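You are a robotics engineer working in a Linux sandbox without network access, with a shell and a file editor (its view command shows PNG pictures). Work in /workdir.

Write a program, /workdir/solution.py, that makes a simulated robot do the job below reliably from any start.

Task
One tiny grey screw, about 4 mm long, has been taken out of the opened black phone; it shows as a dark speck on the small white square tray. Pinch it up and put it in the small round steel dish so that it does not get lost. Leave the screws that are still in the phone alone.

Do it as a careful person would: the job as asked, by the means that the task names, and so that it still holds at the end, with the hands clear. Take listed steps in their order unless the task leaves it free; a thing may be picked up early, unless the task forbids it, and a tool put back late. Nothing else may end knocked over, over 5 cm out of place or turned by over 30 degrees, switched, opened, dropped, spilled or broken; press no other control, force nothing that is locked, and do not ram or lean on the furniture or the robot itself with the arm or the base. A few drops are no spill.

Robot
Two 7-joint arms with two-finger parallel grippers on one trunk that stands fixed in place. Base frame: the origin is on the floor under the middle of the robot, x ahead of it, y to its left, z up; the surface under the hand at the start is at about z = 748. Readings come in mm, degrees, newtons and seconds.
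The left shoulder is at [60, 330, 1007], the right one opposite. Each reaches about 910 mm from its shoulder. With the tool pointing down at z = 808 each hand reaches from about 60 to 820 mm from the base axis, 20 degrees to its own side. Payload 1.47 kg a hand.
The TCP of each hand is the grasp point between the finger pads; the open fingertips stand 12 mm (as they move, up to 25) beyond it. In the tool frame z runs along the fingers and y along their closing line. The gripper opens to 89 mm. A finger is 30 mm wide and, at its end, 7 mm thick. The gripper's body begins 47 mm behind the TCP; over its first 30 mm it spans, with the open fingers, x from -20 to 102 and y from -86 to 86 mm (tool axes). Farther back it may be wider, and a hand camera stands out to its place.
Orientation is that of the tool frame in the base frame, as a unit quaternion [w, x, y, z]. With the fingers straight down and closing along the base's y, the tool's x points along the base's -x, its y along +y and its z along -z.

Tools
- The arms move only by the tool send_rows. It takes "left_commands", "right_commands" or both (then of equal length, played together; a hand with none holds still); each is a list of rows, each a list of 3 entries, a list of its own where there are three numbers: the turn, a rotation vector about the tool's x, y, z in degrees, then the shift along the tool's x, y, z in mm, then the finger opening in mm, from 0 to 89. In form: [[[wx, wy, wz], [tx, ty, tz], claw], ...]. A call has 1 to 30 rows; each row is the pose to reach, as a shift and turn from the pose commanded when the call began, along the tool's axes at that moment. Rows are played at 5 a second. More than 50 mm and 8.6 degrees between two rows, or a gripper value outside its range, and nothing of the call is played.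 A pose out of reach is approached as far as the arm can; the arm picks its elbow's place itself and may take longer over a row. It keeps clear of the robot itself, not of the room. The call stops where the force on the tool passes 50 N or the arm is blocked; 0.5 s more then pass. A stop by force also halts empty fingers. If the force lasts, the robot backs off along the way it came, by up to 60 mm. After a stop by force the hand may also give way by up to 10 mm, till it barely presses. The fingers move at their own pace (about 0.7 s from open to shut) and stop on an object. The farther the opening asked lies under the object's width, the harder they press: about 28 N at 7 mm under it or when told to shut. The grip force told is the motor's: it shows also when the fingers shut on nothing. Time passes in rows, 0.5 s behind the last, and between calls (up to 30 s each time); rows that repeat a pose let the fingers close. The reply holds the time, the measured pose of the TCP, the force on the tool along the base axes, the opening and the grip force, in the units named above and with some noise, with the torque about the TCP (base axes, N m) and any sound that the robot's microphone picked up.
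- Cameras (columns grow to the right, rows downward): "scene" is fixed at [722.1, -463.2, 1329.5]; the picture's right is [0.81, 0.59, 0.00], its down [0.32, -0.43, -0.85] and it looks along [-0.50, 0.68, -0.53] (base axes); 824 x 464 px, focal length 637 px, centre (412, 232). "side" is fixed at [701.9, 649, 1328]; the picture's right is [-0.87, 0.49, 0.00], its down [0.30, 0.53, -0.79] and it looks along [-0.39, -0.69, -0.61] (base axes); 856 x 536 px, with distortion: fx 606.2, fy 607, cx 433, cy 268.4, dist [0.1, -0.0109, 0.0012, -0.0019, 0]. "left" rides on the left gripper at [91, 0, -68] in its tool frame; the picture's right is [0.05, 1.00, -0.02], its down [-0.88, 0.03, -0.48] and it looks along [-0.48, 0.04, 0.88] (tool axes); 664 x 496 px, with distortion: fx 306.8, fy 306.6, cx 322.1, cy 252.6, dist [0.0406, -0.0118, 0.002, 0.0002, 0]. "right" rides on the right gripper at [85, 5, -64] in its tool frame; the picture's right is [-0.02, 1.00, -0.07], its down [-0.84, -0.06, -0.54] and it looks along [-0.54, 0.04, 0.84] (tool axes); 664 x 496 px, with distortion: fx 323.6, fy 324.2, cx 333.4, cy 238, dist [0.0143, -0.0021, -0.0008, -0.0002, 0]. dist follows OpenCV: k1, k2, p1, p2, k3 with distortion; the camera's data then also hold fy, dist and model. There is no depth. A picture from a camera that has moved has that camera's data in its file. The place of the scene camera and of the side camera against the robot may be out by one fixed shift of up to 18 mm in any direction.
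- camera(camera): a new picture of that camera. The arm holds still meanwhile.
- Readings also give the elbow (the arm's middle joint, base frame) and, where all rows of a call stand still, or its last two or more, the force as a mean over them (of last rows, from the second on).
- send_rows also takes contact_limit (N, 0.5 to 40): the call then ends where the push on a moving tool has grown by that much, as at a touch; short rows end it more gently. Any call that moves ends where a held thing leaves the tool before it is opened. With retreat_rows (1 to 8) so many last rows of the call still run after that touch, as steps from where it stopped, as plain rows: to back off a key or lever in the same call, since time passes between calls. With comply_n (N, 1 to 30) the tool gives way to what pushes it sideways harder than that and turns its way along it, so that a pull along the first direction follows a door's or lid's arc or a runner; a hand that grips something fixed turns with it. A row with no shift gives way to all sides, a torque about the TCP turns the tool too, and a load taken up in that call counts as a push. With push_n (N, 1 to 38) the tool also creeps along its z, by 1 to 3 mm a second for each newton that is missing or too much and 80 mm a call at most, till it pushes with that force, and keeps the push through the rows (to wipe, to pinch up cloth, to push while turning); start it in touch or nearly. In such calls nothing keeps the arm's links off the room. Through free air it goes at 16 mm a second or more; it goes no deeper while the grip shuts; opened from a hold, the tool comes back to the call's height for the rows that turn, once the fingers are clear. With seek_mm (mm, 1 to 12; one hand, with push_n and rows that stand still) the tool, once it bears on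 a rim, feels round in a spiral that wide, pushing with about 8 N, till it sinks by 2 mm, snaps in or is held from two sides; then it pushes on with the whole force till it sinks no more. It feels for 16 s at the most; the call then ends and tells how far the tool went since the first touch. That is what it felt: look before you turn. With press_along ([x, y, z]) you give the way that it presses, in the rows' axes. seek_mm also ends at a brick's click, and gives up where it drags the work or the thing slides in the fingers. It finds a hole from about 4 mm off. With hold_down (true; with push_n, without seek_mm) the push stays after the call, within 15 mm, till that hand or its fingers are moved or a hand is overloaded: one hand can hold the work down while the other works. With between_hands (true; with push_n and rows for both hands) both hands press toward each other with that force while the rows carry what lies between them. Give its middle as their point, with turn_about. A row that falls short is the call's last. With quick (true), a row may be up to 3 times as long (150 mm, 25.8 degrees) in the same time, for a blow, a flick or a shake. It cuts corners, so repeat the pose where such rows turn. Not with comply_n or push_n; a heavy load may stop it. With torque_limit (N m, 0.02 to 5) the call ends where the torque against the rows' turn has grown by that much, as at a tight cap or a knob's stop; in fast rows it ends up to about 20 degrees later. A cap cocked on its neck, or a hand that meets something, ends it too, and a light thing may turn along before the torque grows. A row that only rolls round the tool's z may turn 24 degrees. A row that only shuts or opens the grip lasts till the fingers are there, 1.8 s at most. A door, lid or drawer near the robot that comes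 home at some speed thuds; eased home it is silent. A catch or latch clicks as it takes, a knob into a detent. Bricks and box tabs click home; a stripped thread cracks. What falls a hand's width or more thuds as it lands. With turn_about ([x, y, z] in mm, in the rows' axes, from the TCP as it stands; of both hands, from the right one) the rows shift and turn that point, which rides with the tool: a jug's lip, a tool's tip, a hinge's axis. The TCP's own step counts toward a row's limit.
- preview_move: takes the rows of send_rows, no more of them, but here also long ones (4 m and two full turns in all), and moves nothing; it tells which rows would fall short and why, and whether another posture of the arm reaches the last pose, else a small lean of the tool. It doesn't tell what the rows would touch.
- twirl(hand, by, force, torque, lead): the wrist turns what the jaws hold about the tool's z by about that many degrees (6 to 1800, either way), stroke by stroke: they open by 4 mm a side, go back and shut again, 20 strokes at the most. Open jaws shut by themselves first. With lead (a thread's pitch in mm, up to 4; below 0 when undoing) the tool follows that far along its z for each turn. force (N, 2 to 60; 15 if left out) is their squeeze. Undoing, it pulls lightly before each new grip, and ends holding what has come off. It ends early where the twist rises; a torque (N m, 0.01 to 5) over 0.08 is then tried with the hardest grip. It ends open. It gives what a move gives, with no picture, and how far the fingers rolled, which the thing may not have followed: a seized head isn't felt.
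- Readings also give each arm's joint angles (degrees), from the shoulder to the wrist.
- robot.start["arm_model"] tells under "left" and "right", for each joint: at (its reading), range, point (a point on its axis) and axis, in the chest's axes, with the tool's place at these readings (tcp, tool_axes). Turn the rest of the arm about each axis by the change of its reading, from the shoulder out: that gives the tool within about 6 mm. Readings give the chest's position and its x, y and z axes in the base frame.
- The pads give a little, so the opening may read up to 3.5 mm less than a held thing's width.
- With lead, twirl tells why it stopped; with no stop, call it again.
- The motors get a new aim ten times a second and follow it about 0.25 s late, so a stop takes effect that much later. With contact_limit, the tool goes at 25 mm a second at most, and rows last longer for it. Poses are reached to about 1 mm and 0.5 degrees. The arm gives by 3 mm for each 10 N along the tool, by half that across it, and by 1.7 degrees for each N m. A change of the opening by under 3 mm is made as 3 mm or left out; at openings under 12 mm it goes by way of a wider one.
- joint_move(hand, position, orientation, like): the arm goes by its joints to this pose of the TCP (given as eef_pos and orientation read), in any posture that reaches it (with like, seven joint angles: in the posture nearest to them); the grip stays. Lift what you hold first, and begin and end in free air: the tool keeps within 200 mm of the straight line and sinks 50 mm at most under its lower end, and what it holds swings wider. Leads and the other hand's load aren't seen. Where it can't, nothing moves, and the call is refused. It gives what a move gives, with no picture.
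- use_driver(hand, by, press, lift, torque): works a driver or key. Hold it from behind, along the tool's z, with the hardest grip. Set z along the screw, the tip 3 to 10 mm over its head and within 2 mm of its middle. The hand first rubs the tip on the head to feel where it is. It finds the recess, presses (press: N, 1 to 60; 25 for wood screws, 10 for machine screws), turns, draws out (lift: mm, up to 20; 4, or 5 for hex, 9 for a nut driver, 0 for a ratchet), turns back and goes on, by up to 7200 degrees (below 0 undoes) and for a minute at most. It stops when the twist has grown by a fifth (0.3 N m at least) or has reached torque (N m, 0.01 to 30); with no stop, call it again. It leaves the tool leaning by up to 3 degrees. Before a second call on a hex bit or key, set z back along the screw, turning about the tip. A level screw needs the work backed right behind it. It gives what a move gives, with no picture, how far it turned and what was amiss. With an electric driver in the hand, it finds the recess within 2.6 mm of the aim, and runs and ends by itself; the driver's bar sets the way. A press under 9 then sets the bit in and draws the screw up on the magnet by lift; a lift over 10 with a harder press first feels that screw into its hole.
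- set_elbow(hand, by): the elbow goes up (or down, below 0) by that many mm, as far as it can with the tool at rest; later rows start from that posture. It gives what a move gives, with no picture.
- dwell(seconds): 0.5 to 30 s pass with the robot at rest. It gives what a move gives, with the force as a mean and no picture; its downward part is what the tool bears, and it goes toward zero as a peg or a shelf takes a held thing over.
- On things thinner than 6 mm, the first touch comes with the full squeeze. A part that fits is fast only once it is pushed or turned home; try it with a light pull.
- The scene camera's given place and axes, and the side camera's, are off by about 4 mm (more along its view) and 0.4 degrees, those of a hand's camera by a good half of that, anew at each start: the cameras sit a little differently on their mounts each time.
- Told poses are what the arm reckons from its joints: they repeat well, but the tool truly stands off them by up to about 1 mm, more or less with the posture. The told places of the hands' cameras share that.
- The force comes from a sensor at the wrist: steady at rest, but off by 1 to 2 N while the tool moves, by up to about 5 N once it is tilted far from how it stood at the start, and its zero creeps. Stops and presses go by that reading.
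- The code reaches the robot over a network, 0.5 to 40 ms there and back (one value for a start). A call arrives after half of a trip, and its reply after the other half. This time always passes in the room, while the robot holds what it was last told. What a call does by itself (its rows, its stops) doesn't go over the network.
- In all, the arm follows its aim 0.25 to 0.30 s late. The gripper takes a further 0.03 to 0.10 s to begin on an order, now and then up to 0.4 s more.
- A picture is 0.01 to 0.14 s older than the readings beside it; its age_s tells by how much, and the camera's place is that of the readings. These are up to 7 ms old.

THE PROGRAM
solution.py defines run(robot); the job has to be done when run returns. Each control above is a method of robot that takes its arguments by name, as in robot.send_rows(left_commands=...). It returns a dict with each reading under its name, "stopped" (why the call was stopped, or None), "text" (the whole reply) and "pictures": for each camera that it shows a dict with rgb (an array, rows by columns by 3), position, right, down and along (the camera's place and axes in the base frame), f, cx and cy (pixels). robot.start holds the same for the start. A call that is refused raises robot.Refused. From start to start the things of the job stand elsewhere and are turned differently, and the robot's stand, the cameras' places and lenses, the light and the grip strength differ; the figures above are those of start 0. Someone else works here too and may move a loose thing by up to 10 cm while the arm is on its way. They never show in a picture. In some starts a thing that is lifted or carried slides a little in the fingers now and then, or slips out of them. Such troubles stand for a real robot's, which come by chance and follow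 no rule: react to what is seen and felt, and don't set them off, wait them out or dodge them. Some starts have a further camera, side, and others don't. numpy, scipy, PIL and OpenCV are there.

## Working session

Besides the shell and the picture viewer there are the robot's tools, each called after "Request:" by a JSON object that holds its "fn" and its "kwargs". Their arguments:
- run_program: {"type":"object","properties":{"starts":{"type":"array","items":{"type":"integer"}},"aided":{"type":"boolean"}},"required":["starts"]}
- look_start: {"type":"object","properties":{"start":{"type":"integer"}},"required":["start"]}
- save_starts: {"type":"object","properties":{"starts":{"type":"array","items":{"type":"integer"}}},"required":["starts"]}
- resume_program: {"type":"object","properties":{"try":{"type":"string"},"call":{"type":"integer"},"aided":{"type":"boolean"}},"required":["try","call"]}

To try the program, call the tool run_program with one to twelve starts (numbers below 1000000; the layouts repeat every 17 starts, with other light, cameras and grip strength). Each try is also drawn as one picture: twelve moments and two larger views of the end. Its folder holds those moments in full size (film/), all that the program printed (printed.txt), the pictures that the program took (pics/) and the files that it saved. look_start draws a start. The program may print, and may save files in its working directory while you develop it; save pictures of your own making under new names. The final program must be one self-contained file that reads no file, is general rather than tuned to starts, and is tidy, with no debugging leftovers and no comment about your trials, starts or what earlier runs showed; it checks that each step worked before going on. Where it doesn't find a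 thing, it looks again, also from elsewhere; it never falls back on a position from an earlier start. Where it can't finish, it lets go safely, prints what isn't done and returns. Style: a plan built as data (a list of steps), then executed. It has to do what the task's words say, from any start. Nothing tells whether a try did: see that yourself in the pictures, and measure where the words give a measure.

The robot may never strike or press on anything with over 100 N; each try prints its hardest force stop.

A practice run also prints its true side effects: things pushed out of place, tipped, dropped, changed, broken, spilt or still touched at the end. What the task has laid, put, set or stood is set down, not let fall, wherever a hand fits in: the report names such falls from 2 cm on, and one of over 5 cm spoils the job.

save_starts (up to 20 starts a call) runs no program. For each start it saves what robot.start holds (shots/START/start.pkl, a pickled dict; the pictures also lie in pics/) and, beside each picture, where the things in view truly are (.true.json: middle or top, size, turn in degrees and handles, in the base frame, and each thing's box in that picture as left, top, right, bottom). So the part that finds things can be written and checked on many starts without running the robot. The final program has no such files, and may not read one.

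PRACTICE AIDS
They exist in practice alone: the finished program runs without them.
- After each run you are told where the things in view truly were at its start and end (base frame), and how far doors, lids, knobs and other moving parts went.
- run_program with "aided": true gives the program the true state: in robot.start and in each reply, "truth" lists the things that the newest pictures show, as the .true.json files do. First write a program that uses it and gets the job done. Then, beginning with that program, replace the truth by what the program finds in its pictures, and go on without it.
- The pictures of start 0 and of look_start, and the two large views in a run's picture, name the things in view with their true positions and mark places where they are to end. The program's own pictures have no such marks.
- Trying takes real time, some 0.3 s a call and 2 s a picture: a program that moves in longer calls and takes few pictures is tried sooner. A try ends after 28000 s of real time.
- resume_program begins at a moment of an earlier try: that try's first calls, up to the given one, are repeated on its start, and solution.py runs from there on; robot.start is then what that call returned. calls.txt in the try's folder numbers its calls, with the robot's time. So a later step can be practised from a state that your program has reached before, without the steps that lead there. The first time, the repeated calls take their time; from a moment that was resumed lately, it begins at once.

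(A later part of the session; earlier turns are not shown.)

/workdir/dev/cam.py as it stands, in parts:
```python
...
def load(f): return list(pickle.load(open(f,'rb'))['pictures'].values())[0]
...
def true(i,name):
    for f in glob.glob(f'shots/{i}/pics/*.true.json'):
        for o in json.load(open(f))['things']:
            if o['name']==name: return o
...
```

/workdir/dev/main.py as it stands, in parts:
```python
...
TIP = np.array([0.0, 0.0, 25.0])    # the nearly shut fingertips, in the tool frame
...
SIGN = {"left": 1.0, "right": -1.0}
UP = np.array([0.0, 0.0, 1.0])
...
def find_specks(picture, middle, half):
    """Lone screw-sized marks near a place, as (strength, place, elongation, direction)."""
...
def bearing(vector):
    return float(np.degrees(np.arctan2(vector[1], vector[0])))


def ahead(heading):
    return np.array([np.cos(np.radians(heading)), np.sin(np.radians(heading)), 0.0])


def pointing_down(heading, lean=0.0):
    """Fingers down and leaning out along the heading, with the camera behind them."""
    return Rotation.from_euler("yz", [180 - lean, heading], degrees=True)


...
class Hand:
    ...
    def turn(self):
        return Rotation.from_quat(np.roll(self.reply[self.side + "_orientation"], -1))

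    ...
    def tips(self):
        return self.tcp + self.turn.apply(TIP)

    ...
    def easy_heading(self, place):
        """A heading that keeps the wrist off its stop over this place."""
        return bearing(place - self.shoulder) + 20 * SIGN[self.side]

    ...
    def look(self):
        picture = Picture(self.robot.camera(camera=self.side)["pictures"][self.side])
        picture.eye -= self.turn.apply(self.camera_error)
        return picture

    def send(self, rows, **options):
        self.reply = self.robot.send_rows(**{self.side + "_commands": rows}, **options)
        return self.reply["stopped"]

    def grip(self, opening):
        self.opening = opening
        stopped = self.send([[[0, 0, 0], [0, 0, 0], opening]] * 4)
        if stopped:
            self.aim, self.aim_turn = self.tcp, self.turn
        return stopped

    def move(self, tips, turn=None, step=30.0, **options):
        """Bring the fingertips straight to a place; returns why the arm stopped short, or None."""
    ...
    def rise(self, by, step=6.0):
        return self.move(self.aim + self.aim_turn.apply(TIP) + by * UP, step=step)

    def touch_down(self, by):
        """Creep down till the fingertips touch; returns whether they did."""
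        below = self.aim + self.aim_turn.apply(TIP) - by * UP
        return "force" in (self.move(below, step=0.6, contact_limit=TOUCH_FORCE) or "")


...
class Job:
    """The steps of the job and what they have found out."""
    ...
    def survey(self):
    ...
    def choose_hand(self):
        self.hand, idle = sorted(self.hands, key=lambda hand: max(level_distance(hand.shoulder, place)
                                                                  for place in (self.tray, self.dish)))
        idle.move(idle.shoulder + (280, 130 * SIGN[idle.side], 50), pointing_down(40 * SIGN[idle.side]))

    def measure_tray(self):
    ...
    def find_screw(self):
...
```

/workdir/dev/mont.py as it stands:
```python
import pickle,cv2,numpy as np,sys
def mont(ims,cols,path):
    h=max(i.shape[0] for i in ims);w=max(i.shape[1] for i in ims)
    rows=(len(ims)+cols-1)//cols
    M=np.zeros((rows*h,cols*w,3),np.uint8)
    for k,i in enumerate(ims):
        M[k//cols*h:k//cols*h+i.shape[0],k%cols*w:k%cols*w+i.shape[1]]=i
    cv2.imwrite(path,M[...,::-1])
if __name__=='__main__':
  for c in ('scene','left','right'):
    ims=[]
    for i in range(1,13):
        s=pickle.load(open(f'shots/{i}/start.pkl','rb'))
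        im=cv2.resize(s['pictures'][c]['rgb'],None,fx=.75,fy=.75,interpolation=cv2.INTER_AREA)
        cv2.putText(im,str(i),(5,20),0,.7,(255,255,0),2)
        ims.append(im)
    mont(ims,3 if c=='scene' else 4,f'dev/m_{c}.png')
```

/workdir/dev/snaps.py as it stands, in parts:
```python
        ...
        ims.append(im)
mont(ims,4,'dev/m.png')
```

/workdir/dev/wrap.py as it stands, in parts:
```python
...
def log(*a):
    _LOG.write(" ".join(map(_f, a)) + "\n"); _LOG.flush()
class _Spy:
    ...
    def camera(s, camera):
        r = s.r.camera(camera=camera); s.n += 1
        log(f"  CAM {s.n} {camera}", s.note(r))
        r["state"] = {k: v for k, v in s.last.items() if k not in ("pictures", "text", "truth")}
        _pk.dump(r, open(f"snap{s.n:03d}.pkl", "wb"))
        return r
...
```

View /workdir/start0/pics/000_scene.png

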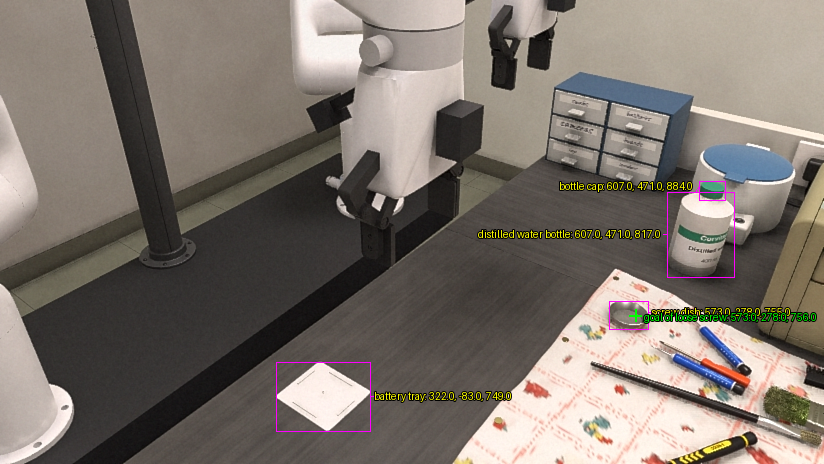

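```bash
cd /workdir && cp solution.py dev/solution_prev.py && cat > dev/expA.py <<'EOF'

def _run(robot):
    job = Job(robot)
    job.survey(); job.choose_hand()
    hand = job.hand
    idle = [h for h in job.hands if h is not hand][0]
    log(idle.reply["text"])
    hand.opening = 14
    h = hand.easy_heading(job.tray)
    goal = job.tray + 40 * ahead(h) + 130 * UP
    def prev(goal, turn):
        shift = hand.aim_turn.inv().apply(goal - turn.apply(TIP) - hand.aim)
        twist = (hand.aim_turn.inv() * turn).as_rotvec(degrees=True)
        r = robot.preview_move(**{hand.side + "_commands": [[twist.tolist(), shift.tolist(), 14]]})
        log("PREVIEW", {k: v for k, v in r.items() if k not in ("truth",)})
    prev(goal, pointing_down(h))
    log(hand.move(goal, pointing_down(h)))
    log(hand.reply["text"])
    idle.move(idle.shoulder + (100, 350 * SIGN[idle.side], 80), pointing_down(80 * SIGN[idle.side]))
    log(idle.reply["text"])
    prev(goal, pointing_down(h))
    log(hand.move(goal, pointing_down(h)))
    robot.camera(camera="side")
EOF
cat dev/main.py dev/wrap.py dev/expA.py > solution.py
```

```text
(no output)
```

Request:
{"fn": "run_program", "kwargs": {"starts": [6], "aided": true}}

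```text
start 6: the program ran to its end; ended at 11 s after 7 calls; force stops 0; side effects: none; picture: runs/010_start6/film.png
truly, at the start (base frame, mm): screw dish middle [653.0, 105.0, 760.0], turned 83.0 degrees; phone middle [693.0, -262.0, 793.0], turned 97.0 degrees; phone middle [696.0, -272.0, 794.0], turned 97.0 degrees; battery tray middle [458.0, -254.0, 754.0], turned 92.0 degrees; phone middle [702.0, -280.0, 794.0], turned 97.0 degrees; phone middle [705.0, -289.0, 794.0], turned 97.0 degrees; phone frame middle [711.0, -297.0, 794.0], turned 97.0 degrees; phone middle [720.0, -306.0, 790.0], turned 97.0 degrees; phone middle [729.0, -321.0, 795.0], turned 97.0 degrees; phone middle [731.0, -311.0, 789.0], turned 97.0 degrees; phone screen middle [733.0, -325.0, 792.0], turned 96.0 degrees; phone middle [733.0, -333.0, 793.0], turned 97.0 degrees; wrist strap middle [671.0, -156.0, 762.0], its own corners [[744.0, -166.0, 761.0], [743.0, -146.0, 761.0], [743.0, -146.0, 759.0], [744.0, -166.0, 759.0]], 54% lying open; glitter phone middle [760.0, -385.0, 837.0], turned 118.0 degrees; phone middle [745.0, -351.0, 794.0], turned 97.0 degrees; phone middle [752.0, -336.0, 794.0], turned 97.0 degrees
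truly, at the end (base frame, mm): screw dish middle [653.0, 105.0, 760.0], turned 83.0 degrees; battery tray middle [458.0, -254.0, 754.0], turned 92.0 degrees; phone middle [693.0, -262.0, 793.0], turned 97.0 degrees; phone middle [696.0, -272.0, 794.0], turned 97.0 degrees; wrist strap middle [671.0, -156.0, 762.0], its own corners [[744.0, -166.0, 761.0], [743.0, -146.0, 761.0], [743.0, -146.0, 759.0], [744.0, -166.0, 759.0]], 54% lying open; phone middle [702.0, -280.0, 794.0], turned 97.0 degrees; phone middle [705.0, -289.0, 794.0], turned 97.0 degrees; phone frame middle [711.0, -297.0, 794.0], turned 97.0 degrees; wrist strap middle [681.0, -134.0, 760.0], its own corners [[745.0, -159.0, 756.0], [749.0, -138.0, 756.0], [749.0, -138.0, 755.0], [745.0, -159.0, 755.0]], 61% lying open; key tag middle [691.0, -162.0, 755.0], turned to -0.3 degrees (shut -85.0, open 85.0); phone middle [720.0, -306.0, 790.0], turned 97.0 degrees; phone middle [729.0, -321.0, 795.0], turned 97.0 degrees; phone middle [731.0, -311.0, 789.0], turned 97.0 degrees; phone screen middle [733.0, -325.0, 792.0], turned 96.0 degrees; phone middle [733.0, -333.0, 793.0], turned 97.0 degrees; phone middle [745.0, -351.0, 794.0], turned 97.0 degrees
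truly, parts that move: swivel cap turns from 0 (shut) to 360 (open) degrees: 0 at the start, 0 to 0 on the way, 0 at the end; key tag turns from -85 (shut) to 85 (open) degrees: -0.3 at the start, -0.3 to -0.3 on the way, -0.3 at the end
```

```bash
cd /workdir && cat runs/010_start6/log.txt | cut -c1-1200
```

```text
survey [458.9, -244.9, 750.0] [656.0, 114.0, 750.0]
  ROW r 3.50 [340.0, -460.2, 1082.4] F -0.30 w 88.70 j7 -122.90 
time_s: 3.5
left_eef_pos: [444.0, 130.6, 1036.4]
left_orientation: [0.0, 0.0, 1.0, 0.0]
left_contact_force: [-0.1, -0.1, -0.1]
left_mean force: [-0.06, -0.02, -0.13]
left_ft_torque: [0.01, -0.01, 0.0]
left_gripper_width: 88.7
left_grasp_force: 0.0
left_joint angles: [47.1, -9.5, -18.2, 115.2, -3.1, 73.8, -149.9]
left_elbow: [71.9, 340.7, 1304.0]
right_eef_pos: [340.0, -460.2, 1082.4]
right_orientation: [0.001, 0.34, 0.94, -0.001]
right_contact_force: [-0.1, 0.3, -0.3]
right_mean force: [-0.42, -0.02, -0.01]
right_ft_torque: [-0.05, -0.02, -0.01]
right_gripper_width: 88.7
right_grasp_force: 0.0
right_joint angles: [52.3, -58.6, -42.7, 124.6, -36.6, 102.7, -122.9]
right_elbow: [-53.0, -534.1, 1193.1]
right joints allow a turn about the tool's z of: [360.0, -90.0]
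chest position: [-0.1, -0.1, 1007.0]
chest axes: [[1.0, -0.0001, 0.0], [0.0001, 1.0, 0.0], [0.0, 0.0, 1.0]]
PREVIEW {'stopped': None, 'text': 'left hand would fall short: row 1 (row 1: the arm is stretched; short by 38.0 mm and 3.0 degrees; no clear posture reaches the last pose from here; it does with the tool turned by [-17.0, -25.0, 0.0] degrees about the base axes)', 'left hand would fall short': 'row 1 (row 1: the arm is stretched; short by 38.0 mm and 3.0 degrees; no clear posture reaches the last pose from here; it does with the tool turned by [-17.0, -25.0, 0.0] degrees about the base axes)', 'pictures': {}}
  ROW l 7.10 [487.3, -232.3, 916.4] F 0.10 w 13.60 j7 -160.20 
the place is out of reach
time_s: 7.1
left_eef_pos: [487.3, -232.3, 916.4]
left_orientation: [0.001, 0.277, 0.961, -0.001]
left_contact_force: [-0.2, 0.1, 0.1]
left_ft_torque: [-0.03, -0.03, 0.01]
left_gripper_width: 13.6
left_grasp_force: 0.0
left_joint angles: [53.5, 65.0, -3.6, 24.6, 3.4, 90.3, -160.2]
left_elbow: [234.0, 100.9, 1083.0]
left hand out of reach, approached as far as the arm can: row 14 (row 14: the arm is stretched; short by 10.0 mm and 1.0 degrees)
right_eef_pos: [339.8, -460.4, 1082.4]
right_orientation: [0.001, 0.34, 0.94, -0.001]
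right_contact_force: [-0.1, -0.1, -0.1]
right_ft_torque: [0.01, -0.01, 0.0]
right_gripper_width: 88.7
right_grasp_force: 0.1
right_joint angles: [52.2, -58.6, -42.7, 124.6, -36.6, 102.8, -122.9]
right_elbow: [-53.0, -534.1, 1193.1]
left joints allow a turn about the tool's z of: [10.0, -340.0]
chest position: [-0.1, -0.1, 1007.0]
chest axes: [[1.0, 0.0, 0.0], [0.0, 1.0, 0.0], [0.0, 0.0, 1.0]]
  ROW r 10.30 [159.3, -680.3, 1112.5] F 0.10 w 88.70 j7 -123.40 
time_s: 10.3
left_eef_pos: [487.3, -232.1, 916.5]
left_orientation: [0.001, 0.277, 0.961, -0.001]
left_contact_force: [-0.4, -0.2, -0.1]
left_mean force: [-0.17, -0.07, -0.08]
left_ft_torque: [0.02, -0.05, 0.0]
left_gripper_width: 13.6
left_grasp_force: 0.0
left_joint angles: [53.6, 64.0, -3.7, 26.5, 3.4, 89.4, -160.2]
left_elbow: [233.2, 100.7, 1088.0]
right_eef_pos: [159.3, -680.3, 1112.5]
right_orientation: [0.0, 0.643, 0.765, -0.001]
right_contact_force: [-0.2, 0.2, 0.1]
right_mean force: [-0.55, 0.05, -0.04]
right_ft_torque: [-0.04, -0.04, 0.0]
right_gripper_width: 88.7
right_grasp_force: 0.1
right_joint angles: [28.2, -66.2, -47.4, 108.7, -49.4, 117.1, -123.4]
right_elbow: [-145.0, -484.0, 1158.1]
right joints allow a turn about the tool's z of: [340.0, -70.0]
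chest position: [-0.1, -0.1, 1007.0]
chest axes: [[1.0, 0.0, 0.0], [0.0, 1.0, 0.0], [0.0, 0.0, 1.0]]
PREVIEW {'stopped': None, 'text': 'left hand would fall short: row 1 (row 1: the arm is stretched; short by 36.0 mm and 3.0 degrees; no clear posture reaches the last pose from here; it does with the tool turned by [-17.0, -25.0, 0.0] degrees about the base axes)', 'left hand would fall short': 'row 1 (row 1: the arm is stretched; short by 36.0 mm and 3.0 degrees; no clear posture reaches the last pose from here; it does with the tool turned by [-17.0, -25.0, 0.0] degrees about the base axes)', 'pictures': {}}
  ROW l 11.10 [486.2, -233.0, 915.5] F 0.00 w 13.60 j7 -160.20 
the place is out of reach
  CAM 1 side dish=[653, 105, 760] tray=[458, -254, 754]
```

View /workdir/runs/010_start6/film.png

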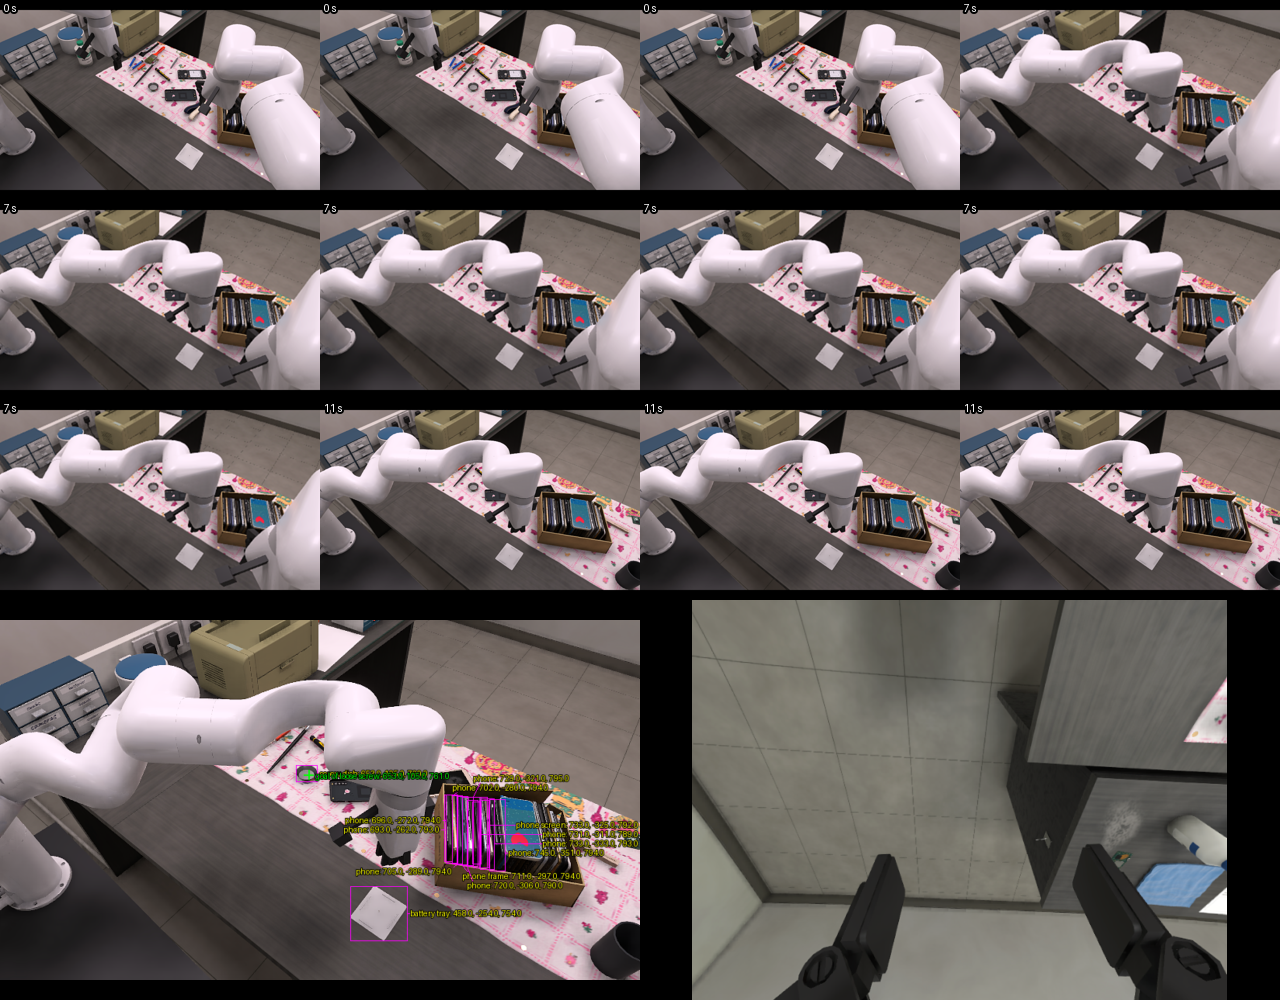

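```bash
cd /workdir && python -c "
import pickle,sys,numpy as np
sys.path.insert(0,'dev')
from cam import *
for f in ['runs/009_start2/snap009.pkl','runs/009_start3/snap010.pkl','runs/009_start3/snap005.pkl']:
    r=pickle.load(open(f,'rb'))
    print([t for t in r['truth'] if t['name']=='loose screw'])
for i in range(17):
    t=np.array(true(i,'battery tray')['centre']);d=np.array(true(i,'screw dish')['centre'])
    o=[]
    for sh in ([60,330],[60,-330]): o+=[int(np.hypot(*(t[:2]-sh))),int(np.hypot(*(d[:2]-sh)))]
    print(i,t,d,'L',o[:2],'R',o[2:],'carry',int(np.hypot(*(t-d)[:2])), np.array(true(i+17,'screw dish')['centre'])-d)
"
```

```text
[{'name': 'loose screw', 'centre': [522.0, 31.0, 761.0], 'size': [3.0, 3.0, 4.0], 'yaw': 107.0, 'tilt': 80, 'foot_top_z': [759.0, 763.0]}]
[{'name': 'loose screw', 'centre': [780.0, 92.0, 763.0], 'size': [3.0, 3.0, 4.0], 'yaw': 106.0, 'tilt': 79, 'foot_top_z': [761.0, 765.0]}]
[{'name': 'loose screw', 'centre': [465.0, -121.0, 759.0], 'size': [3.0, 3.0, 4.0], 'yaw': 97.0, 'tilt': 0, 'foot_top_z': [758.0, 761.0]}]
0 [322. -83. 749.] [573. 278. 755.] L [489, 515] R [360, 795] carry 439 [0. 0. 0.]
1 [359. -59. 759.] [619. -47. 765.] L [490, 674] R [403, 626] carry 260 [0. 0. 0.]
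2 [417. 117. 756.] [534.  31. 763.] L [415, 560] R [572, 595] carry 145 [0. 0. 0.]
3 [ 465. -121.  758.] [787.  92. 765.] L [606, 764] R [455, 840] carry 386 [0. 0. 0.]
4 [467. -37. 744.] [637. 114. 750.] L [548, 616] R [501, 728] carry 227 [0. 0. 0.]
5 [375. -69. 758.] [677.  70. 765.] L [508, 669] R [409, 735] carry 332 [0. 0. 0.]
6 [ 458. -254.  754.] [653. 105. 760.] L [706, 634] R [405, 735] carry 408 [0. 0. 0.]
7 [587. -14. 752.] [751. -18. 758.] L [629, 773] R [614, 758] carry 164 [0. 0. 0.]
8 [422. 196. 757.] [559.  94. 764.] L [386, 551] R [638, 654] carry 170 [0. 0. 0.]
9 [343. -71. 750.] [670. 107. 756.] L [490, 649] R [383, 750] carry 372 [0. 0. 0.]
10 [379. 152. 756.] [578. 141. 762.] L [365, 551] R [578, 700] carry 199 [0. 0. 0.]
11 [399.  18. 748.] [585.  14. 754.] L [460, 612] R [485, 627] carry 186 [0. 0. 0.]
12 [407. 125. 743.] [530.  37. 750.] L [403, 553] R [572, 596] carry 151 [0. 0. 0.]
13 [ 312. -100.  745.] [600.  73. 751.] L [498, 598] R [341, 673] carry 335 [0. 0. 0.]
14 [425.  57. 751.] [600.  82. 757.] L [455, 594] R [531, 679] carry 176 [0. 0. 0.]
15 [469.  70. 745.] [711. 107. 751.] L [484, 688] R [572, 784] carry 244 [ 0. -1.  0.]
16 [ 432. -170.  747.] [684.  33. 754.] L [623, 691] R [404, 721] carry 323 [0. 0. 0.]
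```

```bash
cd /workdir && cat > dev/expB.py <<'EOF'

def _cov(s):
    e, d = s[2], np.radians(s[3])
    R = np.array([[np.cos(d), -np.sin(d)], [np.sin(d), np.cos(d)]])
    return R @ np.diag([e, 1 / e]) @ R.T
def _run(robot):
    rng = np.random.default_rng(1)
    job = Job(robot)
    job.survey(); job.choose_hand(); job.measure_tray(); job.find_screw()
    hand = job.hand
    h0 = job.heading
    hand.move(job.screw + 4 * ahead(h0) + 7 * UP); hand.touch_down(16)
    level = hand.tips[2]
    hand.camera_error += np.array([75, 0, -93]) / 93 * (job.tray[2] - level)
    job.tray[2] = level; job.screw[2] = level + 1.2
    hand.grip(0); hand.rise(10)
    for trial in range(12):
        if hand.holds_screw:
            place = job.tray + np.r_[rng.uniform(-6, 6, 2), 4]
            hand.move(place, pointing_down(h0 + SIGN[hand.side] * rng.uniform(0, 160), 8))
            hand.grip(8); hand.rise(20)
            job.screw[:2] = place[:2]
        hand.opening = 14
        covs = []; places = []
        for h in (h0, h0, h0 + 90 * SIGN[hand.side]):
            hand.move(job.screw + 45 * ahead(h) + 18 * UP, pointing_down(h))
            s = find_specks(hand.look(), job.screw, 26)[0]
            job.screw = s[1]; covs.append(_cov(s)); places.append(s[1]); log("S", h, *s)
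        w, v = np.linalg.eigh(covs[1] + covs[2])
        axis = bearing(v[:, 1])
        h = h0 + SIGN[hand.side] * ((SIGN[hand.side] * (axis - h0)) % 180)
        job.screw = (places[1] + places[2]) / 2
        hand.move(job.screw + 4 * ahead(h) + 18 * UP, pointing_down(h))
        hand.move(job.screw + 4 * ahead(h) + 5 * UP, pointing_down(h))
        hand.touch_down(12)
        hand.look()
        z = hand.tips[2]
        st = hand.grip(0)
        w1 = hand.width
        hand.look()
        if hand.holds_screw: hand.rise(15)
        log("RESULT", trial, "elong", np.sqrt(w[1] / w[0]), "axis", axis, "touch", z - level, "w", w1, hand.width, st)
        if not hand.holds_screw:
            hand.grip(14); hand.rise(20)
EOF
cat dev/main.py dev/wrap.py dev/expB.py > solution.py
```

```text
(no output)
```

Request:
{"fn": "run_program", "kwargs": {"starts": [11], "aided": true}}

```text
start 11: the program ran to its end; ended at 258 s after 186 calls; force stops 0; side effects: none; picture: runs/011_start11/film.png
truly, at the start (base frame, mm): screw dish middle [585.0, 14.0, 754.0], turned -133.0 degrees; long brush middle [643.0, 136.0, 753.0], turned -22.0 degrees; bottle cap middle [568.0, 448.0, 883.0], turned 129.0 degrees; blue cross screwdriver middle [670.0, 233.0, 754.0], turned -179.0 degrees; orange screwdriver middle [665.0, 178.0, 753.0], turned 162.0 degrees; blue star screwdriver middle [679.0, 197.0, 754.0], turned 178.0 degrees; battery tray middle [399.0, 18.0, 748.0], turned 88.0 degrees; distilled water bottle middle [568.0, 448.0, 816.0], turned 129.0 degrees; swivel cap middle [731.0, 234.0, 754.0], turned to -0.0 degrees (shut 0.0, open 360.0); swivel cap middle [740.0, 195.0, 754.0], turned to 0.0 degrees (shut 0.0, open 360.0); wrist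 strap middle [607.0, -245.0, 756.0], its own corners [[679.0, -260.0, 755.0], [680.0, -240.0, 755.0], [680.0, -240.0, 753.0], [679.0, -260.0, 753.0]], 54% lying open; wrist strap middle [619.0, -224.0, 754.0], its own corners [[680.0, -253.0, 750.0], [687.0, -233.0, 750.0], [687.0, -233.0, 749.0], [680.0, -253.0, 749.0]], 61% lying open; back cover middle [643.0, -127.0, 752.0], turned -143.0 degrees; key tag middle [626.0, -253.0, 749.0], turned to -0.3 degrees (shut -85.0, open 85.0); black screwdriver middle [751.0, 3.0, 755.0], turned -120.0 degrees; swivel cap middle [787.0, 65.0, 755.0], turned to 0.0 degrees (shut 0.0, open 360.0)
truly, at the end (base frame, mm): screw dish middle [585.0, 14.0, 754.0], turned -133.0 degrees; battery tray middle [444.0, 14.0, 748.0], turned 89.0 degrees; long brush middle [643.0, 136.0, 753.0], turned -22.0 degrees; back cover middle [643.0, -127.0, 752.0], turned -143.0 degrees; orange screwdriver middle [665.0, 178.0, 753.0], turned 162.0 degrees; blue star screwdriver middle [679.0, 197.0, 754.0], turned 178.0 degrees; blue cross screwdriver middle [670.0, 233.0, 754.0], turned -179.0 degrees; wrist strap middle [619.0, -224.0, 754.0], its own corners [[680.0, -253.0, 750.0], [687.0, -233.0, 750.0], [687.0, -233.0, 749.0], [680.0, -253.0, 749.0]], 61% lying open; black screwdriver middle [751.0, 3.0, 755.0], turned -120.0 degrees; wrist strap middle [607.0, -245.0, 756.0], its own corners [[679.0, -260.0, 755.0], [680.0, -240.0, 755.0], [680.0, -240.0, 753.0], [679.0, -260.0, 753.0]], 54% lying open; swivel cap middle [740.0, 195.0, 754.0], turned to 0.0 degrees (shut 0.0, open 360.0); swivel cap middle [731.0, 234.0, 754.0], turned to -0.0 degrees (shut 0.0, open 360.0); key tag middle [626.0, -253.0, 749.0], turned to -0.3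 degrees (shut -85.0, open 85.0); phone middle [571.0, -549.0, 787.0], turned -156.0 degrees; swivel cap middle [787.0, 65.0, 755.0], turned to 0.0 degrees (shut 0.0, open 360.0); phone middle [580.0, -543.0, 788.0], turned -156.0 degrees
truly, parts that move: swivel cap turns from 0 (shut) to 360 (open) degrees: -0 at the start, -0 to -0 on the way, -0 at the end; swivel cap turns from 0 (shut) to 360 (open) degrees: 0 at the start, 0 to 0 on the way, 0 at the end; key tag turns from -85 (shut) to 85 (open) degrees: -0.3 at the start, -0.3 to -0.3 on the way, -0.3 at the end; swivel cap turns from 0 (shut) to 360 (open) degrees: 0 at the start, 0 to 0 on the way, 0 at the end; swivel cap turns from 0 (shut) to 360 (open) degrees: 0 at the start, 0 to 0 on the way, 0 at the end
```

```bash
cd /workdir && grep -v ROW runs/011_start11/log.txt | cut -c1-150 | sed 's/dish=\[[^]]*\]//' | grep -E "RESULT|CAM [0-9]*[05] |PRINT"
```

```text
  CAM 5 left screw=[399, 18, 749]  tray=[399, 18, 748]
  CAM 10 left  tray=[401, 17, 748]
RESULT 0 elong 1.99 axis 62.23 touch 0.00 w 0.00 0.00 None
  CAM 15 left  tray=[409, 13, 748]
RESULT 1 elong 1.91 axis 66.81 touch -0.10 w 0.00 0.00 None
  CAM 20 left  tray=[410, 13, 748]
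RESULT 2 elong 1.77 axis 104.60 touch -0.20 w 0.00 0.00 None
  CAM 25 left  tray=[450, 17, 749]t1
RESULT 3 elong 1.86 axis 96.14 touch -0.20 w 0.00 0.00 None
  CAM 30 left  tray=[442, 17, 748]
RESULT 4 elong 1.81 axis 73.04 touch 1.90 w 0.00 0.00 None
  CAM 35 left  tray=[443, 17, 748]
RESULT 5 elong 2.69 axis 47.33 touch 1.00 w 0.00 0.00 None
  CAM 40 left  tray=[443, 17, 748]
RESULT 6 elong 2.65 axis 47.28 touch -0.20 w 0.00 0.00 None
  CAM 45 left  tray=[443, 16, 748]
RESULT 7 elong 2.55 axis -135.88 touch -0.10 w 0.00 0.00 None
  CAM 50 left  tray=[443, 16, 748]
RESULT 8 elong 2.58 axis 45.41 touch -0.10 w 0.00 0.00 None
  CAM 55 left  tray=[444, 15, 748]
RESULT 9 elong 2.71 axis 46.90 touch 1.00 w 0.00 0.00 None
  CAM 60 left  tray=[443, 16, 748]
RESULT 10 elong 2.56 axis 47.21 touch -0.20 w 0.00 0.00 None
  CAM 65 left  tray=[444, 14, 748]
RESULT 11 elong 2.69 axis 46.09 touch -0.10 w 0.00 0.00 None
```

```bash
cd /workdir && sed -n 12,110p runs/011_start11/log.txt | cut -c1-120 | sed 's/dish=\[[^]]*\]//' ; cat > dev/sn.py <<'EOF'
import sys,pickle,glob;sys.path.insert(0,'dev')
from mont import *
ims=[]
d=sys.argv[1]; x,y,r=map(int,sys.argv[2:5]); cols=int(sys.argv[5]); size=1500//cols
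for n in eval(sys.argv[6]):
    rr=pickle.load(open(f'{d}/snap{n:03d}.pkl','rb'))
    for c,p in rr['pictures'].items():
        p=np.pad(p['rgb'],((400,400),(400,400),(0,0)))
        im=cv2.resize(p[y-r+400:y+r+400,x-r+400:x+r+400],(size,size),interpolation=cv2.INTER_CUBIC)
        cv2.putText(im,str(n),(5,20),0,.6,(255,255,0),1)
        ims.append(im)
mont(ims,cols,'dev/m.png')
EOF
python dev/sn.py runs/011_start11 330 220 90 5 'range(6,26)'
```

```text
tray [398.1, 17.2, 748.1] [0.0, -1.9, -0.7]
  ROW l 13.30 [439.8, 0.2, 793.1] F -0.30 w 13.60 j7 -153.90 
  CAM 5 left screw=[399, 18, 749]  tray=[399, 18, 748]
specks 0.17 [398.2, 17.5, 750.1] 1.49 -167.45
  ROW l 14.80 [401.5, 15.9, 782.1] F 0.00 w 13.60 j7 -152.20 
  ROW l 19.10 [401.5, 15.8, 772.7] F 0.30 w 13.60 j7 -151.60  row 19 (left hand): the force on the tool changed by as mu
  ROW l 20.90 [401.5, 15.7, 772.8] F 0.00 w 2.40 j7 -151.60 
  ROW l 22.30 [401.8, 15.8, 782.1] F -0.40 w 2.40 j7 -152.20 
  ROW l 24.10 [394.9, 22.6, 776.4] F -0.20 w 2.40 j7 -120.00 
  ROW l 25.50 [394.9, 22.6, 776.3] F -0.30 w 8.00 j7 -120.00 
  ROW l 27.30 [395.1, 22.3, 796.1] F -0.40 w 8.00 j7 -121.90 
  ROW l 29.10 [440.3, 5.5, 791.9] F -0.30 w 14.00 j7 -154.90 
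  CAM 6 left screw=[396, 21, 748]t79  tray=[400, 18, 748]
S -21.91 0.29 [394.6, 20.5, 748.9] 1.92 67.41
  ROW l 30.30 [437.0, 3.6, 791.9] F -0.40 w 14.00 j7 -154.40 
  CAM 7 left screw=[396, 21, 748]t79  tray=[400, 18, 748]
S -21.91 0.30 [394.5, 20.3, 748.9] 2.06 63.35
  ROW l 34.00 [412.2, 62.4, 791.4] F -0.20 w 14.00 j7 -73.70 
  CAM 8 left screw=[396, 21, 748]t79  tray=[400, 18, 748]
S 68.09 0.39 [395.3, 18.8, 748.9] 1.92 60.97
  ROW l 35.40 [396.9, 23.4, 791.7] F -0.20 w 14.00 j7 -74.40 
  ROW l 36.60 [396.8, 23.4, 778.5] F -0.20 w 14.00 j7 -74.20 
  ROW l 39.80 [397.0, 23.3, 772.7] F -0.10 w 14.00 j7 -74.10  row 13 (left hand): the force on the tool changed by as mu
  CAM 9 left screw=[396, 21, 748]t79  tray=[400, 18, 748]
  ROW l 41.40 [396.8, 23.2, 773.8] F 2.80 w 0.00 j7 -74.10 
  CAM 10 left  tray=[401, 17, 748]
RESULT 0 elong 1.99 axis 62.23 touch 0.00 w 0.00 0.00 None
  ROW l 43.00 [397.5, 22.8, 774.7] F 4.10 w 14.00 j7 -74.20 
  ROW l 44.80 [397.1, 23.2, 792.4] F -0.40 w 14.00 j7 -74.40 
  ROW l 48.40 [436.6, 2.6, 792.2] F -0.50 w 14.00 j7 -152.60 
  CAM 11 left screw=[405, 17, 748]t79  tray=[409, 13, 748]
S -21.91 0.29 [403.2, 16.8, 748.9] 2.10 61.35
  ROW l 49.60 [445.0, -0.6, 791.6] F -0.40 w 14.00 j7 -152.80 
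  CAM 12 left screw=[405, 17, 748]t79  tray=[409, 13, 748]
S -21.91 0.29 [403.2, 16.8, 748.9] 2.11 65.54
  ROW l 53.30 [419.7, 58.5, 791.9] F -0.30 w 14.00 j7 -73.70 
  CAM 13 left screw=[405, 17, 748]t79  tray=[409, 13, 748]
S 68.09 0.39 [404.1, 14.5, 748.9] 1.73 68.62
  ROW l 54.70 [405.1, 19.8, 791.5] F -0.10 w 14.00 j7 -69.70 
  ROW l 55.90 [405.2, 19.3, 778.6] F -0.70 w 14.00 j7 -69.40 
  ROW l 59.00 [405.3, 19.2, 772.6] F 0.30 w 14.00 j7 -69.30  row 13 (left hand): the force on the tool changed by as muc
  CAM 14 left screw=[405, 17, 748]t79  tray=[409, 13, 748]
  ROW l 60.60 [405.7, 18.8, 773.8] F 2.80 w 0.00 j7 -69.30 
  CAM 15 left  tray=[409, 13, 748]
RESULT 1 elong 1.91 axis 66.81 touch -0.10 w 0.00 0.00 None
  ROW l 62.20 [405.1, 18.8, 772.7] F 0.70 w 14.00 j7 -69.20 
  ROW l 64.00 [405.3, 19.3, 792.5] F -0.20 w 14.00 j7 -69.60 
  ROW l 67.60 [445.7, -0.6, 791.5] F -0.60 w 14.00 j7 -152.40 
  CAM 16 left screw=[410, 16, 748]t80  tray=[409, 13, 748]
S -21.91 0.29 [408.0, 16.0, 748.9] 1.97 92.71
  ROW l 68.80 [449.9, -0.5, 791.5] F -0.20 w 14.00 j7 -152.70 
  CAM 17 left screw=[410, 16, 748]t80  tray=[409, 13, 748]
S -21.91 0.28 [408.0, 15.7, 748.9] 1.83 99.03
  ROW l 72.50 [424.5, 57.3, 791.5] F -0.20 w 14.00 j7 -73.70 
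  CAM 18 left screw=[410, 16, 748]t80  tray=[409, 13, 748]
S 68.09 0.36 [409.5, 14.0, 748.9] 1.76 110.60
  ROW l 74.70 [406.9, 18.7, 791.5] F -0.10 w 14.00 j7 -32.70 
  ROW l 75.90 [407.6, 18.5, 778.6] F -0.10 w 14.00 j7 -32.60 
  ROW l 79.00 [407.7, 18.2, 772.5] F 0.30 w 14.00 j7 -32.60  row 13 (left hand): the force on the tool changed by as muc
  CAM 19 left screw=[410, 16, 748]t79  tray=[409, 13, 748]
  ROW l 80.60 [407.5, 17.7, 773.9] F 2.40 w 0.00 j7 -32.60 
  CAM 20 left  tray=[410, 13, 748]
RESULT 2 elong 1.77 axis 104.60 touch -0.20 w 0.00 0.00 None
  ROW l 82.20 [407.7, 18.0, 774.4] F 3.60 w 13.60 j7 -32.70 
  ROW l 84.00 [408.1, 18.8, 792.7] F -0.30 w 14.00 j7 -32.80 
  ROW l 88.80 [450.0, -1.2, 791.8] F -0.70 w 14.00 j7 -152.10 
  CAM 21 left screw=[418, 19, 748]t79  tray=[417, 16, 748]
S -21.91 0.28 [416.1, 19.0, 748.9] 2.00 92.38
  ROW l 90.10 [458.0, 2.6, 791.9] F -0.60 w 14.00 j7 -153.00 
  CAM 22 left screw=[418, 19, 748]t79  tray=[417, 16, 748]
S -21.91 0.25 [416.2, 18.9, 748.9] 2.14 89.91
  ROW l 93.70 [432.8, 61.1, 792.2] F -0.30 w 14.00 j7 -73.30 
  CAM 23 left screw=[418, 19, 748]t79  tray=[417, 16, 748]
S 68.09 0.32 [417.4, 16.8, 748.9] 1.72 105.42
  ROW l 95.80 [416.1, 22.2, 792.0] F -0.50 w 14.00 j7 -40.90 
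  ROW l 97.00 [416.4, 22.1, 778.9] F -0.40 w 14.00 j7 -40.60 
  ROW l 100.30 [417.0, 21.9, 772.5] F 0.30 w 14.00 j7 -40.50  row 14 (left hand): the force on the tool changed by as mu
  CAM 24 left screw=[418, 19, 748]t79  tray=[417, 16, 748]
  ROW l 102.00 [416.4, 22.2, 773.5] F 1.80 w 0.00 j7 -40.50 
  CAM 25 left  tray=[450, 17, 749]t1
RESULT 3 elong 1.86 axis 96.14 touch -0.20 w 0.00 0.00 None
  ROW l 103.60 [417.2, 21.6, 774.3] F 3.00 w 14.00 j7 -40.40 
  ROW l 105.40 [416.1, 22.4, 791.9] F -0.80 w 14.00 j7 -40.80 
  ROW l 109.80 [457.9, 1.1, 792.3] F -0.70 w 14.00 j7 -150.50 
  CAM 26 left  tray=[442, 17, 748]
S -21.91 0.02 [401.8, 17.8, 748.9] 3.46 90.42
  ROW l 111.00 [443.1, 1.3, 792.1] F -0.60 w 14.00 j7 -149.50 
  CAM 27 left  tray=[442, 17, 748]
S -21.91 0.02 [402.0, 26.8, 748.9] 3.13 93.36
  ROW l 114.70 [417.9, 68.4, 792.0] F -0.80 w 14.00 j7 -72.20 
  CAM 28 left  tray=[442, 17, 748]
S 68.09 0.26 [398.5, 51.6, 748.9] 2.64 45.93
  ROW l 116.10 [400.3, 43.8, 792.0] F -0.60 w 14.00 j7 -63.20 
  ROW l 117.30 [400.5, 43.5, 778.6] F 0.00 w 14.00 j7 -62.50 
  ROW l 119.80 [400.7, 43.0, 774.6] F -0.50 w 14.00 j7 -62.30  row 10 (left hand): the force on the tool changed by as m
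  CAM 29 left  tray=[442, 17, 748]
  ROW l 121.50 [400.8, 42.9, 774.6] F -0.50 w 0.00 j7 -62.30 
  CAM 30 left  tray=[442, 17, 748]
RESULT 4 elong 1.81 axis 73.04 touch 1.90 w 0.00 0.00 None
```

View /workdir/dev/m.png

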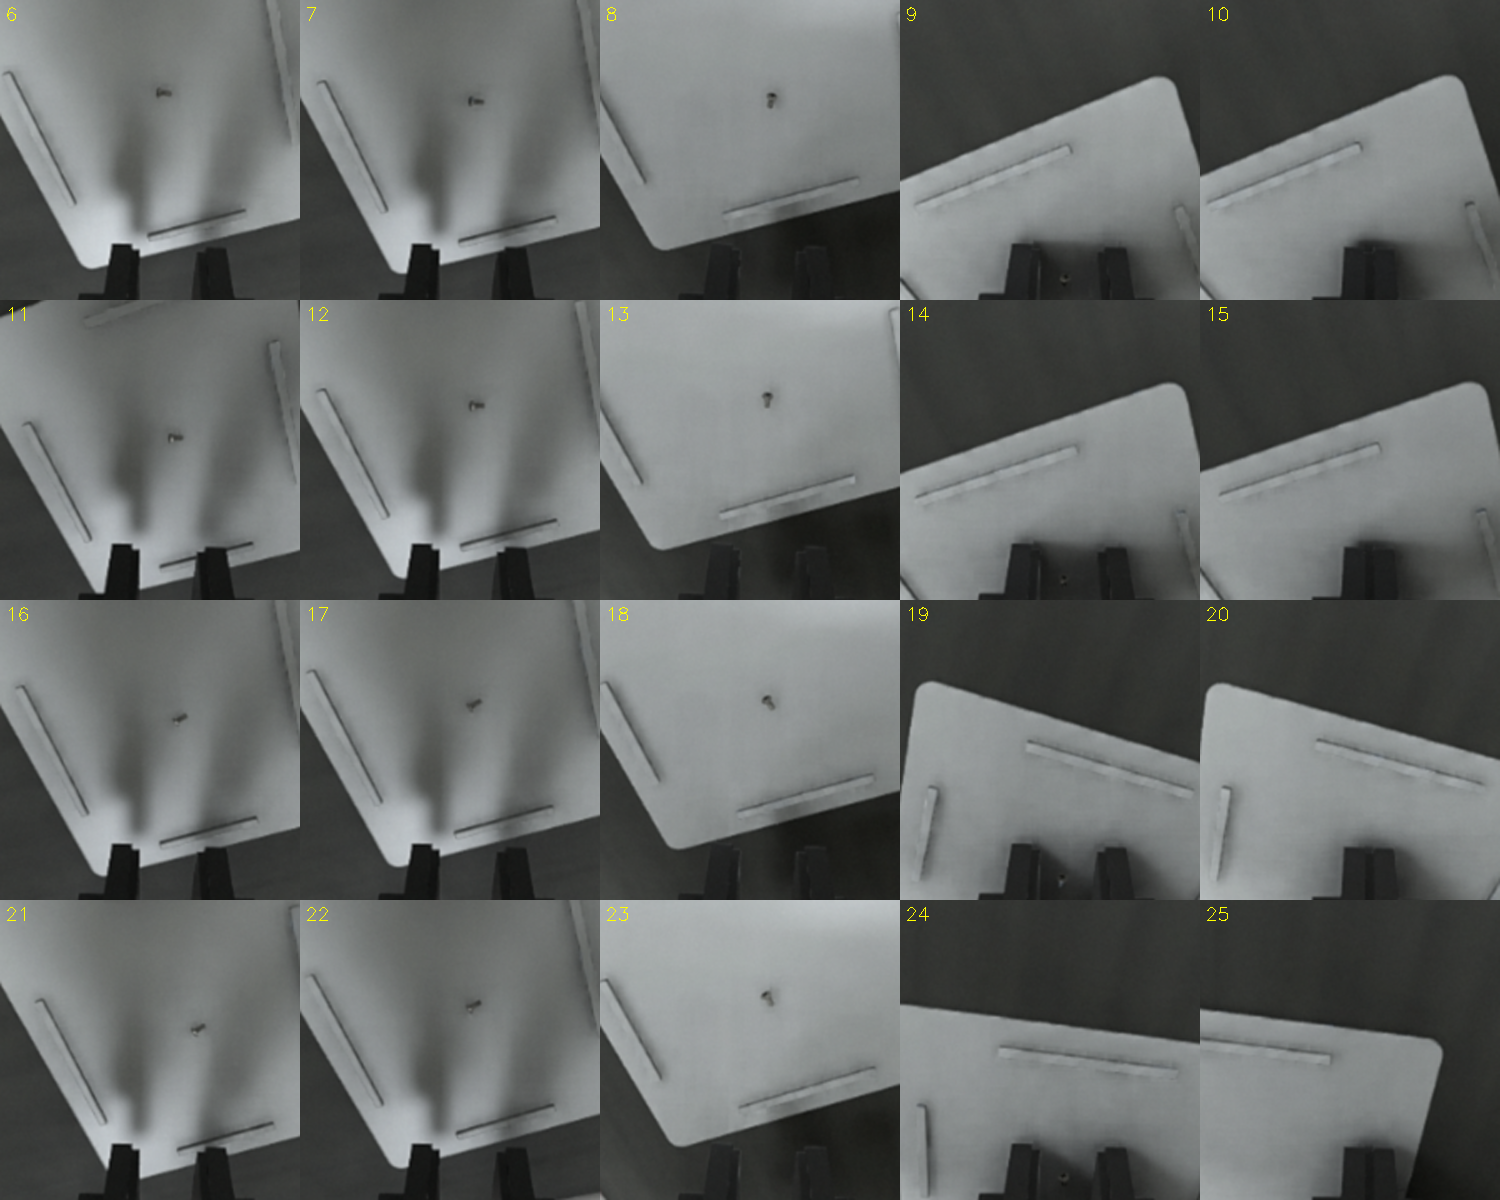

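```bash
cd /workdir && cat > dev/expB.py <<'EOF'

def _cov(s):
    e, d = s[2], np.radians(s[3])
    R = np.array([[np.cos(d), -np.sin(d)], [np.sin(d), np.cos(d)]])
    return R @ np.diag([e, 1 / e]) @ R.T
def _run(robot):
    rng = np.random.default_rng(1)
    job = Job(robot)
    job.survey(); job.choose_hand(); job.measure_tray(); job.find_screw()
    hand = job.hand
    h0 = job.heading
    hand.move(job.screw + 4 * ahead(h0) + 7 * UP); hand.touch_down(16)
    level = hand.tips[2]
    hand.camera_error += np.array([75, 0, -93]) / 93 * (job.tray[2] - level)
    job.tray[2] = level; job.screw[2] = level + 1.2
    hand.grip(0); hand.rise(10)
    for trial, (push, rel) in enumerate([(8,0),(8,0),(5,0),(5,0),(3,0),(3,0),(12,0),(12,0),(8,90),(5,90),(8,45),(5,45)]):
        if hand.holds_screw:
            place = job.tray + np.r_[rng.uniform(-6, 6, 2), 4]
            hand.move(place + 10 * UP, pointing_down(h0 + SIGN[hand.side] * rng.uniform(0, 160), 8))
            hand.move(place)
            hand.grip(8); hand.rise(20)
            job.screw[:2] = place[:2]
        hand.opening = 14
        covs = []; places = []
        for h in (h0, h0, h0 + 90 * SIGN[hand.side]):
            hand.move(job.screw + 45 * ahead(h) + 18 * UP, pointing_down(h))
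            s = find_specks(hand.look(), job.screw, 26)[0]
            if s[0] < 0.1: return
            job.screw = s[1]; covs.append(_cov(s)); places.append(s[1]); log("S", h, *s)
        w, v = np.linalg.eigh(covs[1] + covs[2])
        axis = bearing(v[:, 1]) + rel
        h = h0 + SIGN[hand.side] * ((SIGN[hand.side] * (axis - h0)) % 180)
        job.screw = (places[1] + places[2]) / 2
        hand.move(job.screw + 2 * ahead(h) + 18 * UP, pointing_down(h))
        hand.move(job.screw + 2 * ahead(h) + 5 * UP, pointing_down(h))
        hand.touch_down(12)
        hand.look()
        z = hand.tips[2]
        still = lambda o: [[0,0,0],[0,0,0],o]
        st = hand.send([still(14)] * 6 + [still(0)] * 4, push_n=push); hand.opening = 0
        hand.aim, hand.aim_turn = hand.tcp, hand.turn
        w1 = hand.width; z1 = hand.tips[2]; f1 = hand.reply[hand.side + "_contact_force"][2]
        hand.rise(15)
        hand.look()
        log("RESULT", trial, push, rel, "elong", np.sqrt(w[1] / w[0]), "axis", axis, "touch", z - level, z1 - level, "F", f1, "w", w1, hand.width, st)
        if not hand.holds_screw:
            hand.grip(14)
EOF
cat dev/main.py dev/wrap.py dev/expB.py > solution.py
```

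```text
(no output)
```

Request:
{"fn": "run_program", "kwargs": {"starts": [11], "aided": true}}

```text
start 11: the program ran to its end; ended at 261 s after 187 calls; force stops 2, the hardest at 50 N; side effects: the hand isn't clear of plate screw; picture: runs/012_start11/film.png
truly, at the start (base frame, mm): screw dish middle [585.0, 14.0, 754.0], turned -133.0 degrees; long brush middle [643.0, 136.0, 753.0], turned -22.0 degrees; bottle cap middle [568.0, 448.0, 883.0], turned 129.0 degrees; blue cross screwdriver middle [670.0, 233.0, 754.0], turned -179.0 degrees; orange screwdriver middle [665.0, 178.0, 753.0], turned 162.0 degrees; blue star screwdriver middle [679.0, 197.0, 754.0], turned 178.0 degrees; battery tray middle [399.0, 18.0, 748.0], turned 88.0 degrees; distilled water bottle middle [568.0, 448.0, 816.0], turned 129.0 degrees; swivel cap middle [731.0, 234.0, 754.0], turned to -0.0 degrees (shut 0.0, open 360.0); swivel cap middle [740.0, 195.0, 754.0], turned to 0.0 degrees (shut 0.0, open 360.0); wrist strap middle [607.0, -245.0, 756.0], its own corners [[679.0, -260.0, 755.0], [680.0, -240.0, 755.0], [680.0, -240.0, 753.0], [679.0, -260.0, 753.0]], 54% lying open; wrist strap middle [619.0, -224.0, 754.0], its own corners [[680.0, -253.0, 750.0], [687.0, -233.0, 750.0], [687.0, -233.0, 749.0], [680.0, -253.0, 749.0]], 61% lying open; back cover middle [643.0, -127.0, 752.0], turned -143.0 degrees; key tag middle [626.0, -253.0, 749.0], turned to -0.3 degrees (shut -85.0, open 85.0); black screwdriver middle [751.0, 3.0, 755.0], turned -120.0 degrees; swivel cap middle [787.0, 65.0, 755.0], turned to 0.0 degrees (shut 0.0, open 360.0)
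truly, at the end (base frame, mm): screw dish middle [585.0, 14.0, 754.0], turned -133.0 degrees; battery tray middle [416.0, 5.0, 748.0], turned 91.0 degrees; long brush middle [643.0, 136.0, 753.0], turned -22.0 degrees; back cover middle [643.0, -127.0, 752.0], turned -143.0 degrees; orange screwdriver middle [665.0, 178.0, 753.0], turned 162.0 degrees; wrist strap middle [619.0, -224.0, 754.0], its own corners [[680.0, -253.0, 750.0], [687.0, -233.0, 750.0], [687.0, -233.0, 749.0], [680.0, -253.0, 749.0]], 61% lying open; wrist strap middle [607.0, -245.0, 756.0], its own corners [[679.0, -260.0, 755.0], [680.0, -240.0, 755.0], [680.0, -240.0, 753.0], [679.0, -260.0, 753.0]], 54% lying open; blue star screwdriver middle [679.0, 197.0, 754.0], turned 178.0 degrees; blue cross screwdriver middle [670.0, 233.0, 754.0], turned -179.0 degrees; black screwdriver middle [751.0, 3.0, 755.0], turned -120.0 degrees; key tag middle [626.0, -253.0, 749.0], turned to -0.3 degrees (shut -85.0, open 85.0); swivel cap middle [740.0, 195.0, 754.0], turned to 0.0 degrees (shut 0.0, open 360.0); phone middle [571.0, -549.0, 787.0], turned -156.0 degrees; phone middle [580.0, -543.0, 788.0], turned -156.0 degrees; board cover middle [774.0, -74.0, 754.0], turned 61.0 degrees; phone middle [585.0, -535.0, 787.0], turned -156.0 degrees
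truly, parts that move: swivel cap turns from 0 (shut) to 360 (open) degrees: -0 at the start, -0 to -0 on the way, -0 at the end; swivel cap turns from 0 (shut) to 360 (open) degrees: 0 at the start, 0 to 0 on the way, 0 at the end; key tag turns from -85 (shut) to 85 (open) degrees: -0.3 at the start, -0.3 to -0.3 on the way, -0.3 at the end; swivel cap turns from 0 (shut) to 360 (open) degrees: 0 at the start, 0 to 0 on the way, 0 at the end; swivel cap turns from 0 (shut) to 360 (open) degrees: 0 at the start, 0 to 0 on the way, 0 at the end
```

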